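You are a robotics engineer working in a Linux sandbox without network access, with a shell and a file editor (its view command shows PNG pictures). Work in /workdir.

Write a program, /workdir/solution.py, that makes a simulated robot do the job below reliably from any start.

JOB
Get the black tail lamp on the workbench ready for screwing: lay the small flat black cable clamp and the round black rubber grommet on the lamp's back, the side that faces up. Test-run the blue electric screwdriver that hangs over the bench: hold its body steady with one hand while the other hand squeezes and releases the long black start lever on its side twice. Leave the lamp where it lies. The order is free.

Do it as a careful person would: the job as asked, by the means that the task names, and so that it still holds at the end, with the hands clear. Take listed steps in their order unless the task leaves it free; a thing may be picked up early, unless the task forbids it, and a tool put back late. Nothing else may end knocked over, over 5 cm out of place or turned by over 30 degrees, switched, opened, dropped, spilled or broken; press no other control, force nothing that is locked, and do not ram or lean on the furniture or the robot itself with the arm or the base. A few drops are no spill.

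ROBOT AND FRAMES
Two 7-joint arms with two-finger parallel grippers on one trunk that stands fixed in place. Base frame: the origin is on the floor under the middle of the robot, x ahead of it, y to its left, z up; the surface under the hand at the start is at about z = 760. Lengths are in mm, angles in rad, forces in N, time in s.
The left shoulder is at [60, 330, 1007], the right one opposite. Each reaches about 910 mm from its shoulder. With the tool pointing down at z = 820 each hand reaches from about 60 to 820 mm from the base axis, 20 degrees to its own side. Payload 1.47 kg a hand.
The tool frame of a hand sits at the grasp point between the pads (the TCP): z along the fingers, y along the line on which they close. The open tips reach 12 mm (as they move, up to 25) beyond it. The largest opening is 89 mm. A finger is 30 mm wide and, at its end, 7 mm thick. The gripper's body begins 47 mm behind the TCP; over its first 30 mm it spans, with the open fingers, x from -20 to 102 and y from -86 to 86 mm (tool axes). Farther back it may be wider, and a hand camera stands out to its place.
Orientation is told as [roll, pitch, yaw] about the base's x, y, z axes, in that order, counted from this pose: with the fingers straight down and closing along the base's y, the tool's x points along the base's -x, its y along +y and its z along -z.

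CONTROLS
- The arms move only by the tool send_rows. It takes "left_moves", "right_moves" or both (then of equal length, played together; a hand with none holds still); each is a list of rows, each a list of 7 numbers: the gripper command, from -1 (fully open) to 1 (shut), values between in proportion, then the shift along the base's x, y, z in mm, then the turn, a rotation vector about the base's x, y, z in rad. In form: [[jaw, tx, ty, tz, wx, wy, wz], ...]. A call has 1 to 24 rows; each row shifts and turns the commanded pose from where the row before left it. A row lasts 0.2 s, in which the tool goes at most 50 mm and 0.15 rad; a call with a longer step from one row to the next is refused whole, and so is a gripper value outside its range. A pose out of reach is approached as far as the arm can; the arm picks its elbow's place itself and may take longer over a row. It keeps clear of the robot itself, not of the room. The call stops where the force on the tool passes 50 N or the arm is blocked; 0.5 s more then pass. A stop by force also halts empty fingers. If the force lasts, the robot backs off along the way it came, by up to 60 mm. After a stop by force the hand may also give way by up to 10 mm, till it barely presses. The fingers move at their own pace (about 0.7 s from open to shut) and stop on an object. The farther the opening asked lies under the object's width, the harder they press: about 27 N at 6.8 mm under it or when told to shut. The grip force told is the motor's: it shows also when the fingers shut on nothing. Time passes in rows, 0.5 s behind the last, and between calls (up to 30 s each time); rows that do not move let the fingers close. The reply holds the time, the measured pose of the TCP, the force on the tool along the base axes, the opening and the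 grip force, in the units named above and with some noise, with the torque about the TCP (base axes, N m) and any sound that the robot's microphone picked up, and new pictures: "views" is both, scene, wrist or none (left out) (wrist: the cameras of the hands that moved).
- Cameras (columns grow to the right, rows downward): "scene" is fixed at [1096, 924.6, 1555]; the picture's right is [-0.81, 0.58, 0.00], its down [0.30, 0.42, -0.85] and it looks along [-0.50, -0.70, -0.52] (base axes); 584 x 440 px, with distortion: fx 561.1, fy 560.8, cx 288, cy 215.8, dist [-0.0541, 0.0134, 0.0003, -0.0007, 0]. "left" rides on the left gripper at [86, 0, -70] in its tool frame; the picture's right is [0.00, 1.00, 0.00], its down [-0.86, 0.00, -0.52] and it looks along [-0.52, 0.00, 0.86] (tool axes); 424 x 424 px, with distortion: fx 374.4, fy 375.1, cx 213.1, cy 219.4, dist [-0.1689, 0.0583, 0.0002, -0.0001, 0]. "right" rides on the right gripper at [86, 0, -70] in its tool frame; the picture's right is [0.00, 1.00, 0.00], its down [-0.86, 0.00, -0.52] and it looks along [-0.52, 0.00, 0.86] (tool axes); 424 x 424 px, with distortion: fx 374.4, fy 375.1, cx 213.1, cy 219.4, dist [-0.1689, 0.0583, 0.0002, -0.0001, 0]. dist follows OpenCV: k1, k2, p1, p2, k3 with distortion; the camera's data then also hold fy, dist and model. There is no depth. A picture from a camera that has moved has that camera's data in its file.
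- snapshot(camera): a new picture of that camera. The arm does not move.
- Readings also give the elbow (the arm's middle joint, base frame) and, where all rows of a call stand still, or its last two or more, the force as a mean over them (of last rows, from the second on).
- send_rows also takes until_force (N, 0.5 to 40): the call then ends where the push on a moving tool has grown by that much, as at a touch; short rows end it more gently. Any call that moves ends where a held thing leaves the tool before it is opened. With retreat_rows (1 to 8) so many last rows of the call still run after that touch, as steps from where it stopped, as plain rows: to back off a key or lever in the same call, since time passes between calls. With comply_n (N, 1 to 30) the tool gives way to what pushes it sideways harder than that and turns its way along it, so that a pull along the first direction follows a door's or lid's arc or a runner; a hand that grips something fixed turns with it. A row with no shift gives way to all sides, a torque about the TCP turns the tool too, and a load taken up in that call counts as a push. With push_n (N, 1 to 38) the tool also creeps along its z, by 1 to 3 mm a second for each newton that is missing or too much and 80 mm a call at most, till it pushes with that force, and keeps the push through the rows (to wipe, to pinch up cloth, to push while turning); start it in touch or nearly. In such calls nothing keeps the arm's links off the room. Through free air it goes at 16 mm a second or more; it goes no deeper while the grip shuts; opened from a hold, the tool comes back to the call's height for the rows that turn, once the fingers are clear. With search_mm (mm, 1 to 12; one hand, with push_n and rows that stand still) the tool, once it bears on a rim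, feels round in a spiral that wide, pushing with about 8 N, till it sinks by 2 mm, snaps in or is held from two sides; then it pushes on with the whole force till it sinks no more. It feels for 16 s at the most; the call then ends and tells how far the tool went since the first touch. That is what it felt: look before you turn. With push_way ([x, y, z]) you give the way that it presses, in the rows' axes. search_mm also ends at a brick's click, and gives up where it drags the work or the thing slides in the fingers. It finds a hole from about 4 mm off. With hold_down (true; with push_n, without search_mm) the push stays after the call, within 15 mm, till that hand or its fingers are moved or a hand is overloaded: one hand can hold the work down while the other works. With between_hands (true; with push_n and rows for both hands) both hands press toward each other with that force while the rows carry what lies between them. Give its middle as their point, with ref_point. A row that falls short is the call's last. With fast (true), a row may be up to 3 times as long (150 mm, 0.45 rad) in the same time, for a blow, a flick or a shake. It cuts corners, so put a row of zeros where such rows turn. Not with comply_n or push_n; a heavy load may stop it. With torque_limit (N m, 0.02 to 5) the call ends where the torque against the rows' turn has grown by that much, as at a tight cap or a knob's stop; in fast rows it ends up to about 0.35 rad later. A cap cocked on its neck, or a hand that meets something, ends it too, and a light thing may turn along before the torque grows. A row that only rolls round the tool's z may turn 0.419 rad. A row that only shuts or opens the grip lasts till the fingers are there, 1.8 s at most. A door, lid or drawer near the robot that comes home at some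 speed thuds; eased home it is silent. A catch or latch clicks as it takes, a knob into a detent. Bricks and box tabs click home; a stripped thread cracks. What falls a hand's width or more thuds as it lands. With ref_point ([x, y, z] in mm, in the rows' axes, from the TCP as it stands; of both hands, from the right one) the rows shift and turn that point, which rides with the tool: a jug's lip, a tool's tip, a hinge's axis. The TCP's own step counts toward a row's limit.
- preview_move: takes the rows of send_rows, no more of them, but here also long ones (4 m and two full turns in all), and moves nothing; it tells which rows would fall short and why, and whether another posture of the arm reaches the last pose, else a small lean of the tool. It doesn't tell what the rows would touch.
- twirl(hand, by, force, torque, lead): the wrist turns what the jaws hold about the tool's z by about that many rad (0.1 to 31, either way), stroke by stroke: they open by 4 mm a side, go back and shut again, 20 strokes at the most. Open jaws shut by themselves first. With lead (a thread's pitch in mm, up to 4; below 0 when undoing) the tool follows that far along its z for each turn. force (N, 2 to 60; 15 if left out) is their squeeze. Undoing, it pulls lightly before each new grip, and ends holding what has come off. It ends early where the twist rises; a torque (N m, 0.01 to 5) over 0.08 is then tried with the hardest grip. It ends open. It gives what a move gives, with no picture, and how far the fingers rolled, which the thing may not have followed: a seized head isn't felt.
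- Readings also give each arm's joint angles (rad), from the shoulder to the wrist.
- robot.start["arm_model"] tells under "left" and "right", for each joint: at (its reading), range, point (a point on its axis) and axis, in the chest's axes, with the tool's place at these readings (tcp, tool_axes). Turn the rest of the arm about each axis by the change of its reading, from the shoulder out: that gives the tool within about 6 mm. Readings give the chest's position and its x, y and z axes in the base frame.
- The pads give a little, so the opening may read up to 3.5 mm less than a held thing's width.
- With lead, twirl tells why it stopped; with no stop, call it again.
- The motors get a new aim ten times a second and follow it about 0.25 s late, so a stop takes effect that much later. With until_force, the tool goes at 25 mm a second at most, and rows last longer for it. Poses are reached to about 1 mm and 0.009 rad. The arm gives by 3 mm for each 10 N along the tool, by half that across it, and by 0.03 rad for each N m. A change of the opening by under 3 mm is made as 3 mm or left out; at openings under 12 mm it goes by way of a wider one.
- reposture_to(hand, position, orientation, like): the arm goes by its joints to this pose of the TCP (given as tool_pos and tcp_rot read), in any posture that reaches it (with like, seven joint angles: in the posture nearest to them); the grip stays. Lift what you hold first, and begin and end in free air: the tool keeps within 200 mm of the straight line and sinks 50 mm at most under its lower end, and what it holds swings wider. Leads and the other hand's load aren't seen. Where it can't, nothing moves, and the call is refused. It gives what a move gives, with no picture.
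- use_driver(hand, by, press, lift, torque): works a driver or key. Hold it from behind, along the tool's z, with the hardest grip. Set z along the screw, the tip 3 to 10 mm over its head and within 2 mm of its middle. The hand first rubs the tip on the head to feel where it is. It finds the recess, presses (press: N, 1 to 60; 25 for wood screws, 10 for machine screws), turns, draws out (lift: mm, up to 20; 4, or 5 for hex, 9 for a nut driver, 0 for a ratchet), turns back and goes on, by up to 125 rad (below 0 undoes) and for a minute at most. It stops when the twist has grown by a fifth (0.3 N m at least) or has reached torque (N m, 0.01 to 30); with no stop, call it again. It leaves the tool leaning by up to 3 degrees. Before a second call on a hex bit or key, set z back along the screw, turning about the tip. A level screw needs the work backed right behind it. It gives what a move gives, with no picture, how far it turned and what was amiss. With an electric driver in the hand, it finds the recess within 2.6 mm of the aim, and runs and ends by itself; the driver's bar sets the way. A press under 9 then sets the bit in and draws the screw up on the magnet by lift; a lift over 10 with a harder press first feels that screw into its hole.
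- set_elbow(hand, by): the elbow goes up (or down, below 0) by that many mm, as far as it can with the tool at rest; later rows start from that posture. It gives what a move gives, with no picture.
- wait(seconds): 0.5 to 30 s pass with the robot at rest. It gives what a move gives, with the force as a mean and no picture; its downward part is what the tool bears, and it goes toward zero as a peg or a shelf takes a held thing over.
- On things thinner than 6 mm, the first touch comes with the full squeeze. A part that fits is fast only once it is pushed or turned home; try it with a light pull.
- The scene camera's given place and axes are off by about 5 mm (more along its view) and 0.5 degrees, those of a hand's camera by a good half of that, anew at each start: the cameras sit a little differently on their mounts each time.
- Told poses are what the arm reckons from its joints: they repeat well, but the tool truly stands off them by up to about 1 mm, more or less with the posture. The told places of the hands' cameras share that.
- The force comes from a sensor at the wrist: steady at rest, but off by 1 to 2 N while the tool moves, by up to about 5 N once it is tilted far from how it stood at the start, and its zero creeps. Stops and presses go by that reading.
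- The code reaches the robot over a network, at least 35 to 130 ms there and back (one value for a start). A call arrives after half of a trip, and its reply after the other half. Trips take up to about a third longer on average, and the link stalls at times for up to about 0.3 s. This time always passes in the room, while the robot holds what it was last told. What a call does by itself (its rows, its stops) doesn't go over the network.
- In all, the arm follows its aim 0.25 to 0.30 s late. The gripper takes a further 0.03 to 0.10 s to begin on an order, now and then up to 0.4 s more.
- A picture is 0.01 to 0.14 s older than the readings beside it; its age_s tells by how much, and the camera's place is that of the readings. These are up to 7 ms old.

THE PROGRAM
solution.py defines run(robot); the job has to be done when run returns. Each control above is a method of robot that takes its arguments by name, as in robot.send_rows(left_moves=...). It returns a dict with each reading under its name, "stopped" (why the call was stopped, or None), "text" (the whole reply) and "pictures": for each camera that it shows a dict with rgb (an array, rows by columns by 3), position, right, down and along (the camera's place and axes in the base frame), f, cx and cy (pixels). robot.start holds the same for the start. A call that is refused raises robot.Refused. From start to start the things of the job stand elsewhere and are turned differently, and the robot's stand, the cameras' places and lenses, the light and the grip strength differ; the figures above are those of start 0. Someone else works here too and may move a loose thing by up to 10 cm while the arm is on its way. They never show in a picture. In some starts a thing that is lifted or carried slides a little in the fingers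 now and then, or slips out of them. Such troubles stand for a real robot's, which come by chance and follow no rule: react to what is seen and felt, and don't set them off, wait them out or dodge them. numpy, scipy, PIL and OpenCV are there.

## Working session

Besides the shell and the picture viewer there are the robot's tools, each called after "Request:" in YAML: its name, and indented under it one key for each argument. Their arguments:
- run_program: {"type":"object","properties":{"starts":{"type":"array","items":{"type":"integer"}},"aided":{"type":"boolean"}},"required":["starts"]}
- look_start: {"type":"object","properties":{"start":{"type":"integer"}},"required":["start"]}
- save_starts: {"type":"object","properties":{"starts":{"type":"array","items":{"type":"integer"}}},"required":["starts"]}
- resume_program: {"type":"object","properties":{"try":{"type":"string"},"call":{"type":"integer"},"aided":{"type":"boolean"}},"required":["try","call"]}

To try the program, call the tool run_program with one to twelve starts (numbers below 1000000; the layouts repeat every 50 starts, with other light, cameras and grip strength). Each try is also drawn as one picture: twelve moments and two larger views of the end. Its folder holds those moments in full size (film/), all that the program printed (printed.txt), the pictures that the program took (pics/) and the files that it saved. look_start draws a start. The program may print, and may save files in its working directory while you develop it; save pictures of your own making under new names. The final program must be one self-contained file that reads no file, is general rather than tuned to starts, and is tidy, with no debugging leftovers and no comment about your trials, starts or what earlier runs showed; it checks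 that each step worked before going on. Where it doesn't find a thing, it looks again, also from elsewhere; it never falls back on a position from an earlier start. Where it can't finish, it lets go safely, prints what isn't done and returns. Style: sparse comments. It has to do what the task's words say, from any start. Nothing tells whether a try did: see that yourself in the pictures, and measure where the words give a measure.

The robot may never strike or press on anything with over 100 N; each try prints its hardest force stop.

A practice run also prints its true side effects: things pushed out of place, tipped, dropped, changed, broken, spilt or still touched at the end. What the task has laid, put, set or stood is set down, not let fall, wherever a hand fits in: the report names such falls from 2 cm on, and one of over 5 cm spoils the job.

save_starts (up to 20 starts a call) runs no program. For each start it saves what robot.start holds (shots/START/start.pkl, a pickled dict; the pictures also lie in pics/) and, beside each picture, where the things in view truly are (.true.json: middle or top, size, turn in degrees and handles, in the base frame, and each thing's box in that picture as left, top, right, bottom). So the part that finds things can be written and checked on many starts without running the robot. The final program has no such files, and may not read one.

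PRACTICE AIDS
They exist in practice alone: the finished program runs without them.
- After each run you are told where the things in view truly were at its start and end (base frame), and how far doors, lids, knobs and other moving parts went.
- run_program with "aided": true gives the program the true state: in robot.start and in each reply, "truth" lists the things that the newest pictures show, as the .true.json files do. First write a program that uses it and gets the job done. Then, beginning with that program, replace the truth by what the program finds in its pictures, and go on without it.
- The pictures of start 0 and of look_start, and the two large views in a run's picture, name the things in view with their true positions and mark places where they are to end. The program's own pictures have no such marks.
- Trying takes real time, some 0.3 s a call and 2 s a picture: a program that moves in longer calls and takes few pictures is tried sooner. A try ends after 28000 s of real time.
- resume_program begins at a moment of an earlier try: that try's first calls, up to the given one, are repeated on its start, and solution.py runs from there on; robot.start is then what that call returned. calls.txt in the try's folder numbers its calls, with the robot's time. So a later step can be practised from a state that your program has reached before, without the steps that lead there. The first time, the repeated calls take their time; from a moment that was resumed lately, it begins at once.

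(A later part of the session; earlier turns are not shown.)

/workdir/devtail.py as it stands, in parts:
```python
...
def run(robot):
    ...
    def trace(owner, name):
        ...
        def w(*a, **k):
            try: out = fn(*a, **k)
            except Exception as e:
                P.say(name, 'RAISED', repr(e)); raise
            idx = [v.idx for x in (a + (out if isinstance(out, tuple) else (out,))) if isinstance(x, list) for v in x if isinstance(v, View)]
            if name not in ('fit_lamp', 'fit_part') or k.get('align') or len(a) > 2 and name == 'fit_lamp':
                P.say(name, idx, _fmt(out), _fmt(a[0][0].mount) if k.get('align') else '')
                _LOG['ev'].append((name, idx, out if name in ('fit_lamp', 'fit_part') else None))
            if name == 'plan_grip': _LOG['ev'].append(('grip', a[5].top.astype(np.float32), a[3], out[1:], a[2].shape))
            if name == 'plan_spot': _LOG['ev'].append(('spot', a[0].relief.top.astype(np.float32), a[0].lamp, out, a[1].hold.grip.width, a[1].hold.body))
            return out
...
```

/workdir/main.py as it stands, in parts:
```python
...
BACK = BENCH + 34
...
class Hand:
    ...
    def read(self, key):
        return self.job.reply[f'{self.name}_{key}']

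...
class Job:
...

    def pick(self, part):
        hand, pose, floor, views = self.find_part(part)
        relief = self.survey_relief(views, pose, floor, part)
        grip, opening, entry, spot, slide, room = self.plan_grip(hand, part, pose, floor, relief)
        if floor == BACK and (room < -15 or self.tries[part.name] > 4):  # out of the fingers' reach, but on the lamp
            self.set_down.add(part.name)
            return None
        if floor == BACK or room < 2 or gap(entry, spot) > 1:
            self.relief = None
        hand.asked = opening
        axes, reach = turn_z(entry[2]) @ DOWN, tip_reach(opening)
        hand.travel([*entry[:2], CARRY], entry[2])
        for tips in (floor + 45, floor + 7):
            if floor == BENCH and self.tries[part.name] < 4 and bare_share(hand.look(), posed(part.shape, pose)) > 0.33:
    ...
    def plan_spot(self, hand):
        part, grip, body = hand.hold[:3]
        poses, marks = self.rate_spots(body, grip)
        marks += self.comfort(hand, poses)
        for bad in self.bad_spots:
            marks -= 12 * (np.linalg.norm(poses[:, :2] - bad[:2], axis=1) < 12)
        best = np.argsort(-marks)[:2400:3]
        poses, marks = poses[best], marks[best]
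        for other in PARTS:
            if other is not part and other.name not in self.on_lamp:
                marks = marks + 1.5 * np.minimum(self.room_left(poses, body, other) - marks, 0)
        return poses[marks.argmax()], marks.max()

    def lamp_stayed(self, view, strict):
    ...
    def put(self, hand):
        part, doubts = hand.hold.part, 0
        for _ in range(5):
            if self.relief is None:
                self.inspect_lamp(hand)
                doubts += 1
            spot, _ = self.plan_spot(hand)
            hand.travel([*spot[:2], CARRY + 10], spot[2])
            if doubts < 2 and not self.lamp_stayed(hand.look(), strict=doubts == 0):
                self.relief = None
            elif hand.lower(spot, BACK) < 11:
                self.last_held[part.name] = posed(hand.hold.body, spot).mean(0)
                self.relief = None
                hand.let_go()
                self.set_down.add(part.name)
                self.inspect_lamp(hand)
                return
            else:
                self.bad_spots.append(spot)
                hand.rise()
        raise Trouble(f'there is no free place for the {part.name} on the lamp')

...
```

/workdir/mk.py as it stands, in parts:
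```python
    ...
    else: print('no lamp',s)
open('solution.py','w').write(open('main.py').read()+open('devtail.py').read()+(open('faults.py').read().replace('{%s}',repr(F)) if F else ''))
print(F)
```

```bash
cd /workdir && python - <<'E'
s=open('main.py').read()
s=s.replace("        return poses[marks.argmax()], marks.max()\n","        return poses[marks.argmax()]\n")
s=s.replace("            spot, _ = self.plan_spot(hand)\n","            spot = self.plan_spot(hand)\n")
s=s.replace("""        if floor == BACK and (room < -15 or self.tries[part.name] > 4):  # out of the fingers' reach, but on the lamp
""","""        if floor == BACK and (room < -15 or self.tries[part.name] > 4):  # hemmed in, but on the lamp
""")
s=s.replace('''    def pick(self, part):
''','''    def pick(self, part):
        """Lift the part; gives the hand that holds it, or None where it is left lying on the lamp."""
''')
open('main.py','w').write(s)
d=open('devtail.py').read()
d=d.replace("a[0].lamp, out, a[1]","a[0].lamp, (out, 0.0), a[1]")
open('devtail.py','w').write(d)
E
cp main.py solution.py && python -c "import solution"
```

```text
(no output)
```

Request:
run_program:
  starts: [5118,92019,310020,7721,455523,60024,812325,1476,233327,99028,540030,28783]

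```text
start 5118: the program ran to its end; ended at 218 s after 121 calls; force stops 0; side effects: none; picture: runs/023_start5118/film.png
truly, at the start (base frame, mm): rubber grommet middle [584.0, 286.0, 769.0], turned 63.0 degrees; black tail lamp middle [414.0, -18.0, 784.0], turned -91.0 degrees; black cable clamp middle [493.0, -365.0, 763.0], turned -45.0 degrees; electric screwdriver middle [733.0, 70.0, 944.0], turned -95.0 degrees; driver start lever middle [747.0, 57.0, 927.0], turned to -0.0 degrees (shut 0.0, open 4.0); lamp lead middle [530.0, 27.0, 815.0]; direction switch middle [739.0, 86.0, 971.0], slid to 0.0 (shut 0.0, open 7.0); blue parts tray middle [685.0, -285.0, 774.0], turned -90.0 degrees; white connector middle [679.0, 17.0, 776.0], turned -109.0 degrees; torque ring middle [732.0, 68.0, 834.0], turned to 90.0 degrees (shut 0.0, open 180.0); driver bit middle [732.0, 67.0, 805.0], turned to 0.0 degrees (shut 0.0, open 360.0); yellow parts tray middle [685.0, -385.0, 774.0], turned -90.0 degrees
truly, at the end (base frame, mm): rubber grommet middle [403.0, -29.0, 803.0], turned 128.0 degrees; black tail lamp middle [414.0, -18.0, 784.0], turned -91.0 degrees; black cable clamp middle [419.0, -2.0, 797.0], turned 75.0 degrees; electric screwdriver middle [733.0, 70.0, 944.0], turned -95.0 degrees; driver start lever middle [746.0, 57.0, 927.0], turned to -0.0 degrees (shut 0.0, open 4.0); green start button middle [220.0, 543.0, 767.0], slid to -0.0 (shut 0.0, open 4.0); red stop button middle [165.0, 543.0, 767.0], slid to -0.0 (shut 0.0, open 4.0); belt speed dial middle [95.0, 543.0, 769.0], turned to 0.0 degrees (shut 0.0, open 120.0)
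truly, parts that move: driver start lever turns from 0 (shut) to 4 (open) degrees: -0 at the start, -0 to 4 on the way, -0 at the end; direction switch slides from 0 (shut) to 7 (open) mm: 0 at the start, 0 to 0 on the way, 0 at the end; torque ring turns from 0 (shut) to 180 (open) degrees: 90 at the start, 90 to 90 on the way, 90 at the end; driver bit turns from 0 (shut) to 360 (open) degrees: 0 at the start, 0 to 21895.2 on the way, 21895.2 at the end; connector latch turns from 0 (shut) to 4 (open) degrees: -0 at the start, -0 to -0 on the way, -0 at the end; green start button slides from 0 (shut) to 4 (open) mm: -0 at the start, -0 to -0 on the way, -0 at the end; red stop button slides from 0 (shut) to 4 (open) mm: -0 at the start, -0 to -0 on the way, -0 at the end; belt speed dial turns from 0 (shut) to 120 (open) degrees: 0 at the start, 0 to 0 on the way, 0 at the end
Done.

start 92019: the program ran to its end; ended at 220 s after 124 calls; force stops 0; side effects: none; picture: runs/023_start92019/film.png
truly, at the start (base frame, mm): rubber grommet middle [549.0, 139.0, 769.0], turned -95.0 degrees; black tail lamp middle [397.0, 72.0, 784.0], turned -86.0 degrees; black cable clamp middle [544.0, -276.0, 763.0], turned -90.0 degrees; electric screwdriver middle [683.0, 120.0, 944.0], turned -95.0 degrees; driver start lever middle [697.0, 107.0, 927.0], turned to -0.0 degrees (shut 0.0, open 4.0); lamp lead middle [445.0, 117.0, 810.0]; direction switch middle [689.0, 136.0, 971.0], slid to 0.0 (shut 0.0, open 7.0); white connector middle [394.0, 187.0, 776.0], turned 83.0 degrees; blue parts tray middle [635.0, -235.0, 774.0], turned -90.0 degrees; torque ring middle [682.0, 118.0, 834.0], turned to 90.0 degrees (shut 0.0, open 180.0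)
truly, at the end (base frame, mm): rubber grommet middle [395.0, 53.0, 803.0], turned -28.0 degrees; black tail lamp middle [397.0, 72.0, 784.0], turned -86.0 degrees; black cable clamp middle [371.0, 86.0, 797.0], turned -29.0 degrees; electric screwdriver middle [684.0, 120.0, 944.0], turned -95.0 degrees; driver start lever middle [697.0, 107.0, 927.0], turned to -0.0 degrees (shut 0.0, open 4.0); green start button middle [170.0, 593.0, 767.0], slid to -0.0 (shut 0.0, open 4.0); red stop button middle [115.0, 593.0, 767.0], slid to -0.0 (shut 0.0, open 4.0); belt speed dial middle [45.0, 593.0, 769.0], turned to 0.0 degrees (shut 0.0, open 120.0)
truly, parts that move: driver start lever turns from 0 (shut) to 4 (open) degrees: -0 at the start, -0 to 4 on the way, -0 at the end; direction switch slides from 0 (shut) to 7 (open) mm: 0 at the start, 0 to 0 on the way, 0 at the end; torque ring turns from 0 (shut) to 180 (open) degrees: 90 at the start, 90 to 90 on the way, 90 at the end; driver bit turns from 0 (shut) to 360 (open) degrees: 0 at the start, 0 to 21776 on the way, 21776 at the end; green start button slides from 0 (shut) to 4 (open) mm: -0 at the start, -0 to -0 on the way, -0 at the end; red stop button slides from 0 (shut) to 4 (open) mm: -0 at the start, -0 to -0 on the way, -0 at the end; belt speed dial turns from 0 (shut) to 120 (open) degrees: 0 at the start, 0 to 0 on the way, 0 at the end; connector latch turns from 0 (shut) to 4 (open) degrees: -0 at the start, -0 to -0 on the way, -0 at the end
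Done.

start 310020: the program ran to its end; ended at 208 s after 118 calls; force stops 0; side effects: none; picture: runs/023_start310020/film.png
truly, at the start (base frame, mm): rubber grommet middle [484.0, 346.0, 769.0], turned -57.0 degrees; black tail lamp middle [524.0, 145.0, 784.0], turned -33.0 degrees; black cable clamp middle [336.0, 56.0, 763.0], turned -63.0 degrees; electric screwdriver middle [683.0, 70.0, 944.0], turned -95.0 degrees; driver start lever middle [697.0, 57.0, 927.0], turned to -0.0 degrees (shut 0.0, open 4.0); direction switch middle [689.0, 86.0, 971.0], slid to 0.0 (shut 0.0, open 7.0); round foam pad middle [547.0, 407.0, 762.0], turned -102.0 degrees; torque ring middle [682.0, 68.0, 834.0], turned to 90.0 degrees (shut 0.0, open 180.0); round foam pad middle [547.0, 424.0, 762.0], turned -102.0 degrees; round foam pad middle [564.0, 407.0, 762.0], turned -102.0 degrees; round foam pad middle [547.0, 441.0, 762.0], turned -102.0 degrees; round foam pad middle [564.0, 424.0, 762.0], turned -102.0 degrees; round foam pad middle [581.0, 407.0, 762.0], turned -102.0 degrees; round foam pad middle [547.0, 458.0, 762.0], turned -102.0 degrees; round foam pad middle [564.0, 441.0, 762.0], turned -102.0 degrees; round foam pad middle [581.0, 424.0, 762.0], turned -102.0 degrees
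truly, at the end (base frame, mm): rubber grommet middle [517.0, 133.0, 803.0], turned -16.0 degrees; black tail lamp middle [524.0, 145.0, 784.0], turned -33.0 degrees; black cable clamp middle [535.0, 161.0, 797.0], turned 75.0 degrees; electric screwdriver middle [683.0, 70.0, 944.0], turned -95.0 degrees; driver start lever middle [696.0, 58.0, 926.0], turned to -0.0 degrees (shut 0.0, open 4.0); green start button middle [170.0, 543.0, 767.0], slid to -0.0 (shut 0.0, open 4.0); red stop button middle [115.0, 543.0, 767.0], slid to -0.0 (shut 0.0, open 4.0); belt speed dial middle [45.0, 543.0, 769.0], turned to 0.0 degrees (shut 0.0, open 120.0); round foam pad middle [547.0, 441.0, 762.0], turned -102.0 degrees; round foam pad middle [547.0, 424.0, 762.0], turned -102.0 degrees; round foam pad middle [547.0, 407.0, 762.0], turned -102.0 degrees
truly, parts that move: driver start lever turns from 0 (shut) to 4 (open) degrees: -0 at the start, -0 to 4 on the way, -0 at the end; direction switch slides from 0 (shut) to 7 (open) mm: 0 at the start, 0 to 0 on the way, 0 at the end; torque ring turns from 0 (shut) to 180 (open) degrees: 90 at the start, 90 to 90 on the way, 90 at the end; driver bit turns from 0 (shut) to 360 (open) degrees: 0 at the start, 0 to 20584.4 on the way, 20584.4 at the end; green start button slides from 0 (shut) to 4 (open) mm: -0 at the start, -0 to -0 on the way, -0 at the end; red stop button slides from 0 (shut) to 4 (open) mm: -0 at the start, -0 to -0 on the way, -0 at the end; belt speed dial turns from 0 (shut) to 120 (open) degrees: 0 at the start, 0 to 0 on the way, 0 at the end
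Done.

start 7721: the program ran to its end; ended at 245 s after 136 calls; force stops 0; side effects: none; picture: runs/023_start7721/film.png
truly, at the start (base frame, mm): rubber grommet middle [438.0, 170.0, 769.0], turned 62.0 degrees; black tail lamp middle [644.0, 1.0, 784.0], turned -37.0 degrees; black cable clamp middle [579.0, -199.0, 763.0], turned 70.0 degrees; electric screwdriver middle [783.0, 70.0, 944.0], turned -95.0 degrees; driver start lever middle [797.0, 58.0, 927.0], turned to -0.0 degrees (shut 0.0, open 4.0); direction switch middle [789.0, 86.0, 971.0], slid to 0.0 (shut 0.0, open 7.0); blue parts tray middle [735.0, -285.0, 774.0], turned -90.0 degrees; white connector middle [755.0, -34.0, 776.0], turned 171.0 degrees; lamp lead middle [722.0, 66.0, 797.0]
truly, at the end (base frame, mm): rubber grommet middle [659.0, -12.0, 803.0], turned 143.0 degrees; black tail lamp middle [644.0, 1.0, 784.0], turned -38.0 degrees; black cable clamp middle [619.0, -8.0, 797.0], turned -15.0 degrees; electric screwdriver middle [784.0, 71.0, 944.0], turned -95.0 degrees; driver start lever middle [797.0, 58.0, 926.0], turned to -0.0 degrees (shut 0.0, open 4.0)
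truly, parts that move: driver start lever turns from 0 (shut) to 4 (open) degrees: -0 at the start, -0 to 4 on the way, -0 at the end; direction switch slides from 0 (shut) to 7 (open) mm: 0 at the start, 0 to 0 on the way, 0 at the end; torque ring turns from 0 (shut) to 180 (open) degrees: 90 at the start, 90 to 90 on the way, 90 at the end; driver bit turns from 0 (shut) to 360 (open) degrees: 0 at the start, 0 to 21239.8 on the way, 21239.8 at the end; connector latch turns from 0 (shut) to 4 (open) degrees: -0 at the start, -0 to -0 on the way, -0 at the end; blue test button slides from 0 (shut) to 4 (open) mm: -0 at the start, -0 to -0 on the way, -0 at the end; tool drawer slides from 0 (shut) to 270 (open) mm: 0 at the start, 0 to 0 on the way, 0 at the end
Done.

start 455523: the program ran to its end; ended at 215 s after 121 calls; force stops 0; side effects: none; picture: runs/023_start455523/film.png
truly, at the start (base frame, mm): rubber grommet middle [643.0, 362.0, 769.0], turned 148.0 degrees; black tail lamp middle [457.0, -125.0, 784.0], turned -177.0 degrees; black cable clamp middle [425.0, 96.0, 763.0], turned -86.0 degrees; electric screwdriver middle [783.0, 120.0, 944.0], turned -95.0 degrees; driver start lever middle [797.0, 107.0, 927.0], turned to -0.0 degrees (shut 0.0, open 4.0); lamp lead middle [505.0, -120.0, 811.0]; white connector middle [525.0, -2.0, 776.0], turned 20.0 degrees
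truly, at the end (base frame, mm): rubber grommet middle [451.0, -99.0, 803.0], turned -123.0 degrees; black tail lamp middle [457.0, -125.0, 784.0], turned -177.0 degrees; black cable clamp middle [473.0, -145.0, 797.0], turned -120.0 degrees; electric screwdriver middle [783.0, 120.0, 945.0], turned -95.0 degrees; driver start lever middle [797.0, 107.0, 927.0], turned to -0.0 degrees (shut 0.0, open 4.0); green start button middle [270.0, 593.0, 767.0], slid to -0.0 (shut 0.0, open 4.0); red stop button middle [215.0, 593.0, 767.0], slid to -0.0 (shut 0.0, open 4.0); belt speed dial middle [145.0, 593.0, 769.0], turned to 0.0 degrees (shut 0.0, open 120.0)
truly, parts that move: driver start lever turns from 0 (shut) to 4 (open) degrees: -0 at the start, -0 to 4 on the way, -0 at the end; direction switch slides from 0 (shut) to 7 (open) mm: 0 at the start, 0 to 0 on the way, 0 at the end; torque ring turns from 0 (shut) to 180 (open) degrees: 90 at the start, 90 to 90 on the way, 90 at the end; driver bit turns from 0 (shut) to 360 (open) degrees: 0 at the start, 0 to 22312.3 on the way, 22312.3 at the end; green start button slides from 0 (shut) to 4 (open) mm: -0 at the start, -0 to -0 on the way, -0 at the end; red stop button slides from 0 (shut) to 4 (open) mm: -0 at the start, -0 to -0 on the way, -0 at the end; belt speed dial turns from 0 (shut) to 120 (open) degrees: 0 at the start, 0 to 0 on the way, 0 at the end; connector latch turns from 0 (shut) to 4 (open) degrees: -0 at the start, -0 to -0 on the way, -0 at the end
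Done.

start 60024: the program ran to its end; ended at 256 s after 139 calls; force stops 0; side effects: none; picture: runs/023_start60024/film.png
truly, at the start (base frame, mm): rubber grommet middle [425.0, 252.0, 769.0], turned 95.0 degrees; black tail lamp middle [524.0, -10.0, 784.0], turned 13.0 degrees; black cable clamp middle [557.0, -303.0, 763.0], turned 83.0 degrees; electric screwdriver middle [783.0, 70.0, 944.0], turned -95.0 degrees; driver start lever middle [797.0, 57.0, 927.0], turned to -0.0 degrees (shut 0.0, open 4.0); lamp lead middle [502.0, 30.0, 801.0]; white connector middle [616.0, -5.0, 776.0], turned -117.0 degrees; blue parts tray middle [735.0, -285.0, 774.0], turned -90.0 degrees
truly, at the end (base frame, mm): rubber grommet middle [534.0, -32.0, 803.0], turned -176.0 degrees; black tail lamp middle [524.0, -10.0, 784.0], turned 13.0 degrees; black cable clamp middle [501.0, 14.0, 797.0], turned -150.0 degrees; electric screwdriver middle [784.0, 71.0, 944.0], turned -95.0 degrees; driver start lever middle [797.0, 58.0, 926.0], turned to -0.0 degrees (shut 0.0, open 4.0); green start button middle [270.0, 543.0, 767.0], slid to -0.0 (shut 0.0, open 4.0); red stop button middle [215.0, 543.0, 767.0], slid to -0.0 (shut 0.0, open 4.0); belt speed dial middle [145.0, 543.0, 769.0], turned to 0.0 degrees (shut 0.0, open 120.0)
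truly, parts that move: driver start lever turns from 0 (shut) to 4 (open) degrees: -0 at the start, -0 to 4 on the way, -0 at the end; direction switch slides from 0 (shut) to 7 (open) mm: 0 at the start, 0 to 0 on the way, 0 at the end; torque ring turns from 0 (shut) to 180 (open) degrees: 90 at the start, 90 to 90 on the way, 90 at the end; driver bit turns from 0 (shut) to 360 (open) degrees: 0 at the start, 0 to 21776 on the way, 21776 at the end; connector latch turns from 0 (shut) to 4 (open) degrees: -0 at the start, -0 to -0 on the way, -0 at the end; green start button slides from 0 (shut) to 4 (open) mm: -0 at the start, -0 to -0 on the way, -0 at the end; red stop button slides from 0 (shut) to 4 (open) mm: -0 at the start, -0 to -0 on the way, -0 at the end; belt speed dial turns from 0 (shut) to 120 (open) degrees: 0 at the start, 0 to 0 on the way, 0 at the end
Done.

start 812325: the program ran to its end; ended at 217 s after 121 calls; force stops 0; side effects: none; picture: runs/023_start812325/film.png
truly, at the start (base frame, mm): rubber grommet middle [646.0, 165.0, 769.0], turned 180.0 degrees; black tail lamp middle [519.0, -178.0, 784.0], turned 34.0 degrees; black cable clamp middle [608.0, -304.0, 763.0], turned 44.0 degrees; electric screwdriver middle [783.0, 70.0, 944.0], turned -95.0 degrees; driver start lever middle [797.0, 57.0, 927.0], turned to -0.0 degrees (shut 0.0, open 4.0); lamp lead middle [525.0, -79.0, 795.0]; white connector middle [663.0, -150.0, 776.0], turned -123.0 degrees; blue parts tray middle [735.0, -285.0, 774.0], turned -90.0 degrees
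truly, at the end (base frame, mm): rubber grommet middle [533.0, -180.0, 803.0], turned -167.0 degrees; black tail lamp middle [519.0, -178.0, 784.0], turned 34.0 degrees; black cable clamp middle [503.0, -180.0, 797.0], turned 15.0 degrees; electric screwdriver middle [783.0, 71.0, 943.0], turned -96.0 degrees; driver start lever middle [797.0, 58.0, 926.0], turned to -0.0 degrees (shut 0.0, open 4.0); green start button middle [270.0, 543.0, 767.0], slid to -0.0 (shut 0.0, open 4.0); red stop button middle [215.0, 543.0, 767.0], slid to -0.0 (shut 0.0, open 4.0); belt speed dial middle [145.0, 543.0, 769.0], turned to 0.0 degrees (shut 0.0, open 120.0)
truly, parts that move: driver start lever turns from 0 (shut) to 4 (open) degrees: -0 at the start, -0 to 4 on the way, -0 at the end; direction switch slides from 0 (shut) to 7 (open) mm: 0 at the start, 0 to 0 on the way, 0 at the end; green start button slides from 0 (shut) to 4 (open) mm: -0 at the start, -0 to -0 on the way, -0 at the end; torque ring turns from 0 (shut) to 180 (open) degrees: 90 at the start, 90 to 90 on the way, 90 at the end; driver bit turns from 0 (shut) to 360 (open) degrees: 0 at the start, 0 to 21061.1 on the way, 21061.1 at the end; red stop button slides from 0 (shut) to 4 (open) mm: -0 at the start, -0 to -0 on the way, -0 at the end; belt speed dial turns from 0 (shut) to 120 (open) degrees: 0 at the start, 0 to 0 on the way, 0 at the end; connector latch turns from 0 (shut) to 4 (open) degrees: -0 at the start, -0 to -0 on the way, -0 at the end
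Done.

start 1476: the program ran to its end; ended at 202 s after 117 calls; force stops 0; side effects: none; picture: runs/023_start1476/film.png
truly, at the start (base frame, mm): rubber grommet middle [624.0, 309.0, 769.0], turned -176.0 degrees; black tail lamp middle [655.0, 87.0, 784.0], turned 150.0 degrees; black cable clamp middle [538.0, -21.0, 763.0], turned 26.0 degrees; electric screwdriver middle [783.0, 70.0, 944.0], turned -95.0 degrees; driver start lever middle [797.0, 58.0, 927.0], turned to -0.0 degrees (shut 0.0, open 4.0)
truly, at the end (base frame, mm): rubber grommet middle [665.0, 110.0, 803.0], turned -104.0 degrees; black tail lamp middle [655.0, 87.0, 784.0], turned 150.0 degrees; black cable clamp middle [659.0, 57.0, 797.0], turned 0.0 degrees; electric screwdriver middle [782.0, 71.0, 944.0], turned -95.0 degrees; driver start lever middle [795.0, 58.0, 926.0], turned to -0.0 degrees (shut 0.0, open 4.0); green start button middle [270.0, 543.0, 767.0], slid to -0.0 (shut 0.0, open 4.0); red stop button middle [215.0, 543.0, 767.0], slid to -0.0 (shut 0.0, open 4.0); belt speed dial middle [145.0, 543.0, 769.0], turned to 0.0 degrees (shut 0.0, open 120.0)
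truly, parts that move: driver start lever turns from 0 (shut) to 4 (open) degrees: -0 at the start, -0 to 4 on the way, -0 at the end; direction switch slides from 0 (shut) to 7 (open) mm: 0 at the start, 0 to 0 on the way, 0 at the end; torque ring turns from 0 (shut) to 180 (open) degrees: 90 at the start, 90 to 90 on the way, 90 at the end; driver bit turns from 0 (shut) to 360 (open) degrees: 0 at the start, 0 to 19809.9 on the way, 19809.9 at the end; connector latch turns from 0 (shut) to 4 (open) degrees: -0 at the start, -0 to -0 on the way, -0 at the end; green start button slides from 0 (shut) to 4 (open) mm: -0 at the start, -0 to -0 on the way, -0 at the end; red stop button slides from 0 (shut) to 4 (open) mm: -0 at the start, -0 to -0 on the way, -0 at the end; belt speed dial turns from 0 (shut) to 120 (open) degrees: 0 at the start, 0 to 0 on the way, 0 at the end
Done.

start 233327: the program ran to its end; ended at 243 s after 139 calls; force stops 0; side effects: none; picture: runs/023_start233327/film.png
truly, at the start (base frame, mm): rubber grommet middle [369.0, 306.0, 769.0], turned 178.0 degrees; black tail lamp middle [414.0, -168.0, 784.0], turned 145.0 degrees; black cable clamp middle [372.0, -294.0, 763.0], turned 161.0 degrees; electric screwdriver middle [683.0, 70.0, 944.0], turned -95.0 degrees; driver start lever middle [697.0, 57.0, 927.0], turned to -0.0 degrees (shut 0.0, open 4.0); lamp lead middle [470.0, -152.0, 804.0]; direction switch middle [689.0, 86.0, 971.0], slid to 0.0 (shut 0.0, open 7.0); white connector middle [552.0, -271.0, 775.0], turned -114.0 degrees; blue parts tray middle [635.0, -285.0, 774.0], turned -90.0 degrees; torque ring middle [682.0, 68.0, 834.0], turned to 90.0 degrees (shut 0.0, open 180.0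); yellow parts tray middle [635.0, -385.0, 774.0], turned -90.0 degrees; driver bit middle [682.0, 67.0, 805.0], turned to 0.0 degrees (shut 0.0, open 360.0)
truly, at the end (base frame, mm): rubber grommet middle [430.0, -165.0, 803.0], turned -158.0 degrees; black tail lamp middle [414.0, -168.0, 784.0], turned 145.0 degrees; black cable clamp middle [409.0, -188.0, 797.0], turned -135.0 degrees; electric screwdriver middle [683.0, 70.0, 944.0], turned -95.0 degrees; driver start lever middle [696.0, 57.0, 926.0], turned to -0.0 degrees (shut 0.0, open 4.0); green start button middle [170.0, 543.0, 767.0], slid to -0.0 (shut 0.0, open 4.0); red stop button middle [115.0, 543.0, 767.0], slid to -0.0 (shut 0.0, open 4.0); belt speed dial middle [45.0, 543.0, 769.0], turned to 0.0 degrees (shut 0.0, open 120.0); round foam pad middle [547.0, 492.0, 762.0], turned -102.0 degrees; round foam pad middle [547.0, 475.0, 762.0], turned -102.0 degrees; round foam pad middle [547.0, 458.0, 762.0], turned -102.0 degrees; round foam pad middle [547.0, 441.0, 762.0], turned -102.0 degrees; round foam pad middle [547.0, 424.0, 762.0], turned -102.0 degrees; round foam pad middle [564.0, 492.0, 762.0], turned -102.0 degrees; round foam pad middle [564.0, 475.0, 762.0], turned -102.0 degrees; round foam pad middle [547.0, 407.0, 762.0], turned -102.0 degrees
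truly, parts that move: driver start lever turns from 0 (shut) to 4 (open) degrees: -0 at the start, -0 to 4 on the way, -0 at the end; direction switch slides from 0 (shut) to 7 (open) mm: 0 at the start, 0 to 0 on the way, 0 at the end; torque ring turns from 0 (shut) to 180 (open) degrees: 90 at the start, 90 to 90 on the way, 90 at the end; driver bit turns from 0 (shut) to 360 (open) degrees: 0 at the start, 0 to 21656.9 on the way, 21656.9 at the end; green start button slides from 0 (shut) to 4 (open) mm: -0 at the start, -0 to -0 on the way, -0 at the end; red stop button slides from 0 (shut) to 4 (open) mm: -0 at the start, -0 to -0 on the way, -0 at the end; belt speed dial turns from 0 (shut) to 120 (open) degrees: 0 at the start, 0 to 0 on the way, 0 at the end; connector latch turns from 0 (shut) to 4 (open) degrees: -0 at the start, -0 to -0 on the way, -0 at the end
Done.

start 99028: the program ran to its end; ended at 225 s after 121 calls; force stops 0; side effects: none; picture: runs/023_start99028/film.png
truly, at the start (base frame, mm): rubber grommet middle [445.0, -122.0, 769.0], turned 165.0 degrees; black tail lamp middle [652.0, 3.0, 784.0], turned 162.0 degrees; black cable clamp middle [522.0, -175.0, 763.0], turned -78.0 degrees; electric screwdriver middle [783.0, 70.0, 944.0], turned -95.0 degrees; driver start lever middle [797.0, 58.0, 927.0], turned to -0.0 degrees (shut 0.0, open 4.0); direction switch middle [789.0, 86.0, 971.0], slid to 0.0 (shut 0.0, open 7.0)
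truly, at the end (base frame, mm): rubber grommet middle [662.0, -31.0, 803.0], turned -99.0 degrees; black tail lamp middle [652.0, 3.0, 784.0], turned 162.0 degrees; black cable clamp middle [672.0, 2.0, 797.0], turned -105.0 degrees; electric screwdriver middle [783.0, 70.0, 944.0], turned -95.0 degrees; driver start lever middle [796.0, 58.0, 926.0], turned to -0.0 degrees (shut 0.0, open 4.0)
truly, parts that move: driver start lever turns from 0 (shut) to 4 (open) degrees: -0 at the start, -0 to 4 on the way, -0 at the end; direction switch slides from 0 (shut) to 7 (open) mm: 0 at the start, 0 to 0 on the way, 0 at the end; torque ring turns from 0 (shut) to 180 (open) degrees: 90 at the start, 90 to 90 on the way, 90 at the end; driver bit turns from 0 (shut) to 360 (open) degrees: 0 at the start, 0 to 22431.4 on the way, 22431.4 at the end; tool drawer slides from 0 (shut) to 270 (open) mm: 0 at the start, 0 to 0 on the way, 0 at the end; blue test button slides from 0 (shut) to 4 (open) mm: -0 at the start, -0 to -0 on the way, -0 at the end; red main switch turns from 0 (shut) to 90 (open) degrees: 90 at the start, 90 to 90 on the way, 90 at the end
Done.

start 540030: the program ran to its end; ended at 212 s after 119 calls; force stops 0; side effects: none; picture: runs/023_start540030/film.png
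truly, at the start (base frame, mm): rubber grommet middle [493.0, -54.0, 769.0], turned 38.0 degrees; black tail lamp middle [614.0, -82.0, 784.0], turned -174.0 degrees; black cable clamp middle [628.0, -201.0, 763.0], turned -59.0 degrees; electric screwdriver middle [783.0, 70.0, 944.0], turned -95.0 degrees; driver start lever middle [797.0, 57.0, 927.0], turned to -0.0 degrees (shut 0.0, open 4.0); direction switch middle [789.0, 86.0, 971.0], slid to 0.0 (shut 0.0, open 7.0)
truly, at the end (base frame, mm): rubber grommet middle [591.0, -71.0, 803.0], turned -21.0 degrees; black tail lamp middle [614.0, -82.0, 784.0], turned -174.0 degrees; black cable clamp middle [622.0, -44.0, 797.0], turned 135.0 degrees; electric screwdriver middle [783.0, 70.0, 944.0], turned -95.0 degrees; driver start lever middle [796.0, 57.0, 927.0], turned to -0.0 degrees (shut 0.0, open 4.0); green start button middle [270.0, 543.0, 767.0], slid to -0.0 (shut 0.0, open 4.0); red stop button middle [215.0, 543.0, 767.0], slid to -0.0 (shut 0.0, open 4.0); belt speed dial middle [145.0, 543.0, 769.0], turned to 0.0 degrees (shut 0.0, open 120.0)
truly, parts that move: driver start lever turns from 0 (shut) to 4 (open) degrees: -0 at the start, -0 to 4 on the way, -0 at the end; direction switch slides from 0 (shut) to 7 (open) mm: 0 at the start, 0 to 0 on the way, 0 at the end; torque ring turns from 0 (shut) to 180 (open) degrees: 90 at the start, 90 to 90 on the way, 90 at the end; driver bit turns from 0 (shut) to 360 (open) degrees: 0 at the start, 0 to 21835.6 on the way, 21835.6 at the end; connector latch turns from 0 (shut) to 4 (open) degrees: -0 at the start, -0 to -0 on the way, -0 at the end; green start button slides from 0 (shut) to 4 (open) mm: -0 at the start, -0 to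 -0 on the way, -0 at the end; red stop button slides from 0 (shut) to 4 (open) mm: -0 at the start, -0 to -0 on the way, -0 at the end; belt speed dial turns from 0 (shut) to 120 (open) degrees: 0 at the start, 0 to 0 on the way, 0 at the end
Done.

start 28783: the program ran to its end; ended at 232 s after 137 calls; force stops 0; side effects: none; picture: runs/023_start28783/film.png
truly, at the start (base frame, mm): rubber grommet middle [320.0, 134.0, 769.0], turned 72.0 degrees; black tail lamp middle [546.0, 158.0, 784.0], turned -120.0 degrees; black cable clamp middle [315.0, -268.0, 763.0], turned 41.0 degrees; electric screwdriver middle [683.0, 70.0, 944.0], turned -95.0 degrees; driver start lever middle [697.0, 57.0, 927.0], turned to -0.0 degrees (shut 0.0, open 4.0); connector latch middle [490.0, 108.0, 776.0], turned to -0.0 degrees (shut 0.0, open 4.0); white connector middle [496.0, 110.0, 777.0], turned 115.0 degrees; lamp lead middle [592.0, 158.0, 802.0]; round foam pad middle [547.0, 407.0, 762.0], turned -102.0 degrees; round foam pad middle [547.0, 424.0, 762.0], turned -102.0 degrees; round foam pad middle [564.0, 407.0, 762.0], turned -102.0 degrees; round foam pad middle [564.0, 424.0, 762.0], turned -102.0 degrees; round foam pad middle [547.0, 441.0, 762.0], turned -102.0 degrees; round foam pad middle [581.0, 407.0, 762.0], turned -102.0 degrees; round foam pad middle [564.0, 441.0, 762.0], turned -102.0 degrees; round foam pad middle [581.0, 424.0, 762.0], turned -102.0 degrees
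truly, at the end (base frame, mm): rubber grommet middle [528.0, 169.0, 803.0], turned 53.0 degrees; black tail lamp middle [546.0, 158.0, 784.0], turned -120.0 degrees; black cable clamp middle [575.0, 169.0, 797.0], turned 90.0 degrees; electric screwdriver middle [684.0, 71.0, 944.0], turned -95.0 degrees; driver start lever middle [697.0, 58.0, 927.0], turned to -0.0 degrees (shut 0.0, open 4.0); green start button middle [170.0, 543.0, 767.0], slid to -0.0 (shut 0.0, open 4.0); red stop button middle [115.0, 543.0, 767.0], slid to -0.0 (shut 0.0, open 4.0); belt speed dial middle [45.0, 543.0, 769.0], turned to 0.0 degrees (shut 0.0, open 120.0); round foam pad middle [564.0, 458.0, 762.0], turned -102.0 degrees; round foam pad middle [564.0, 441.0, 762.0], turned -102.0 degrees
truly, parts that move: driver start lever turns from 0 (shut) to 4 (open) degrees: -0 at the start, -0 to 4 on the way, -0 at the end; connector latch turns from 0 (shut) to 4 (open) degrees: -0 at the start, -0 to -0 on the way, -0 at the end; direction switch slides from 0 (shut) to 7 (open) mm: 0 at the start, 0 to 0 on the way, 0 at the end; torque ring turns from 0 (shut) to 180 (open) degrees: 90 at the start, 90 to 90 on the way, 90 at the end; driver bit turns from 0 (shut) to 360 (open) degrees: 0 at the start, 0 to 19750.3 on the way, 19750.3 at the end; tool drawer slides from 0 (shut) to 270 (open) mm: 0 at the start, 0 to 0 on the way, 0 at the end; cleaning drawer slides from 0 (shut) to 270 (open) mm: 0 at the start, 0 to 0 on the way, 0 at the end; green start button slides from 0 (shut) to 4 (open) mm: -0 at the start, -0 to -0 on the way, -0 at the end
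Done.
```

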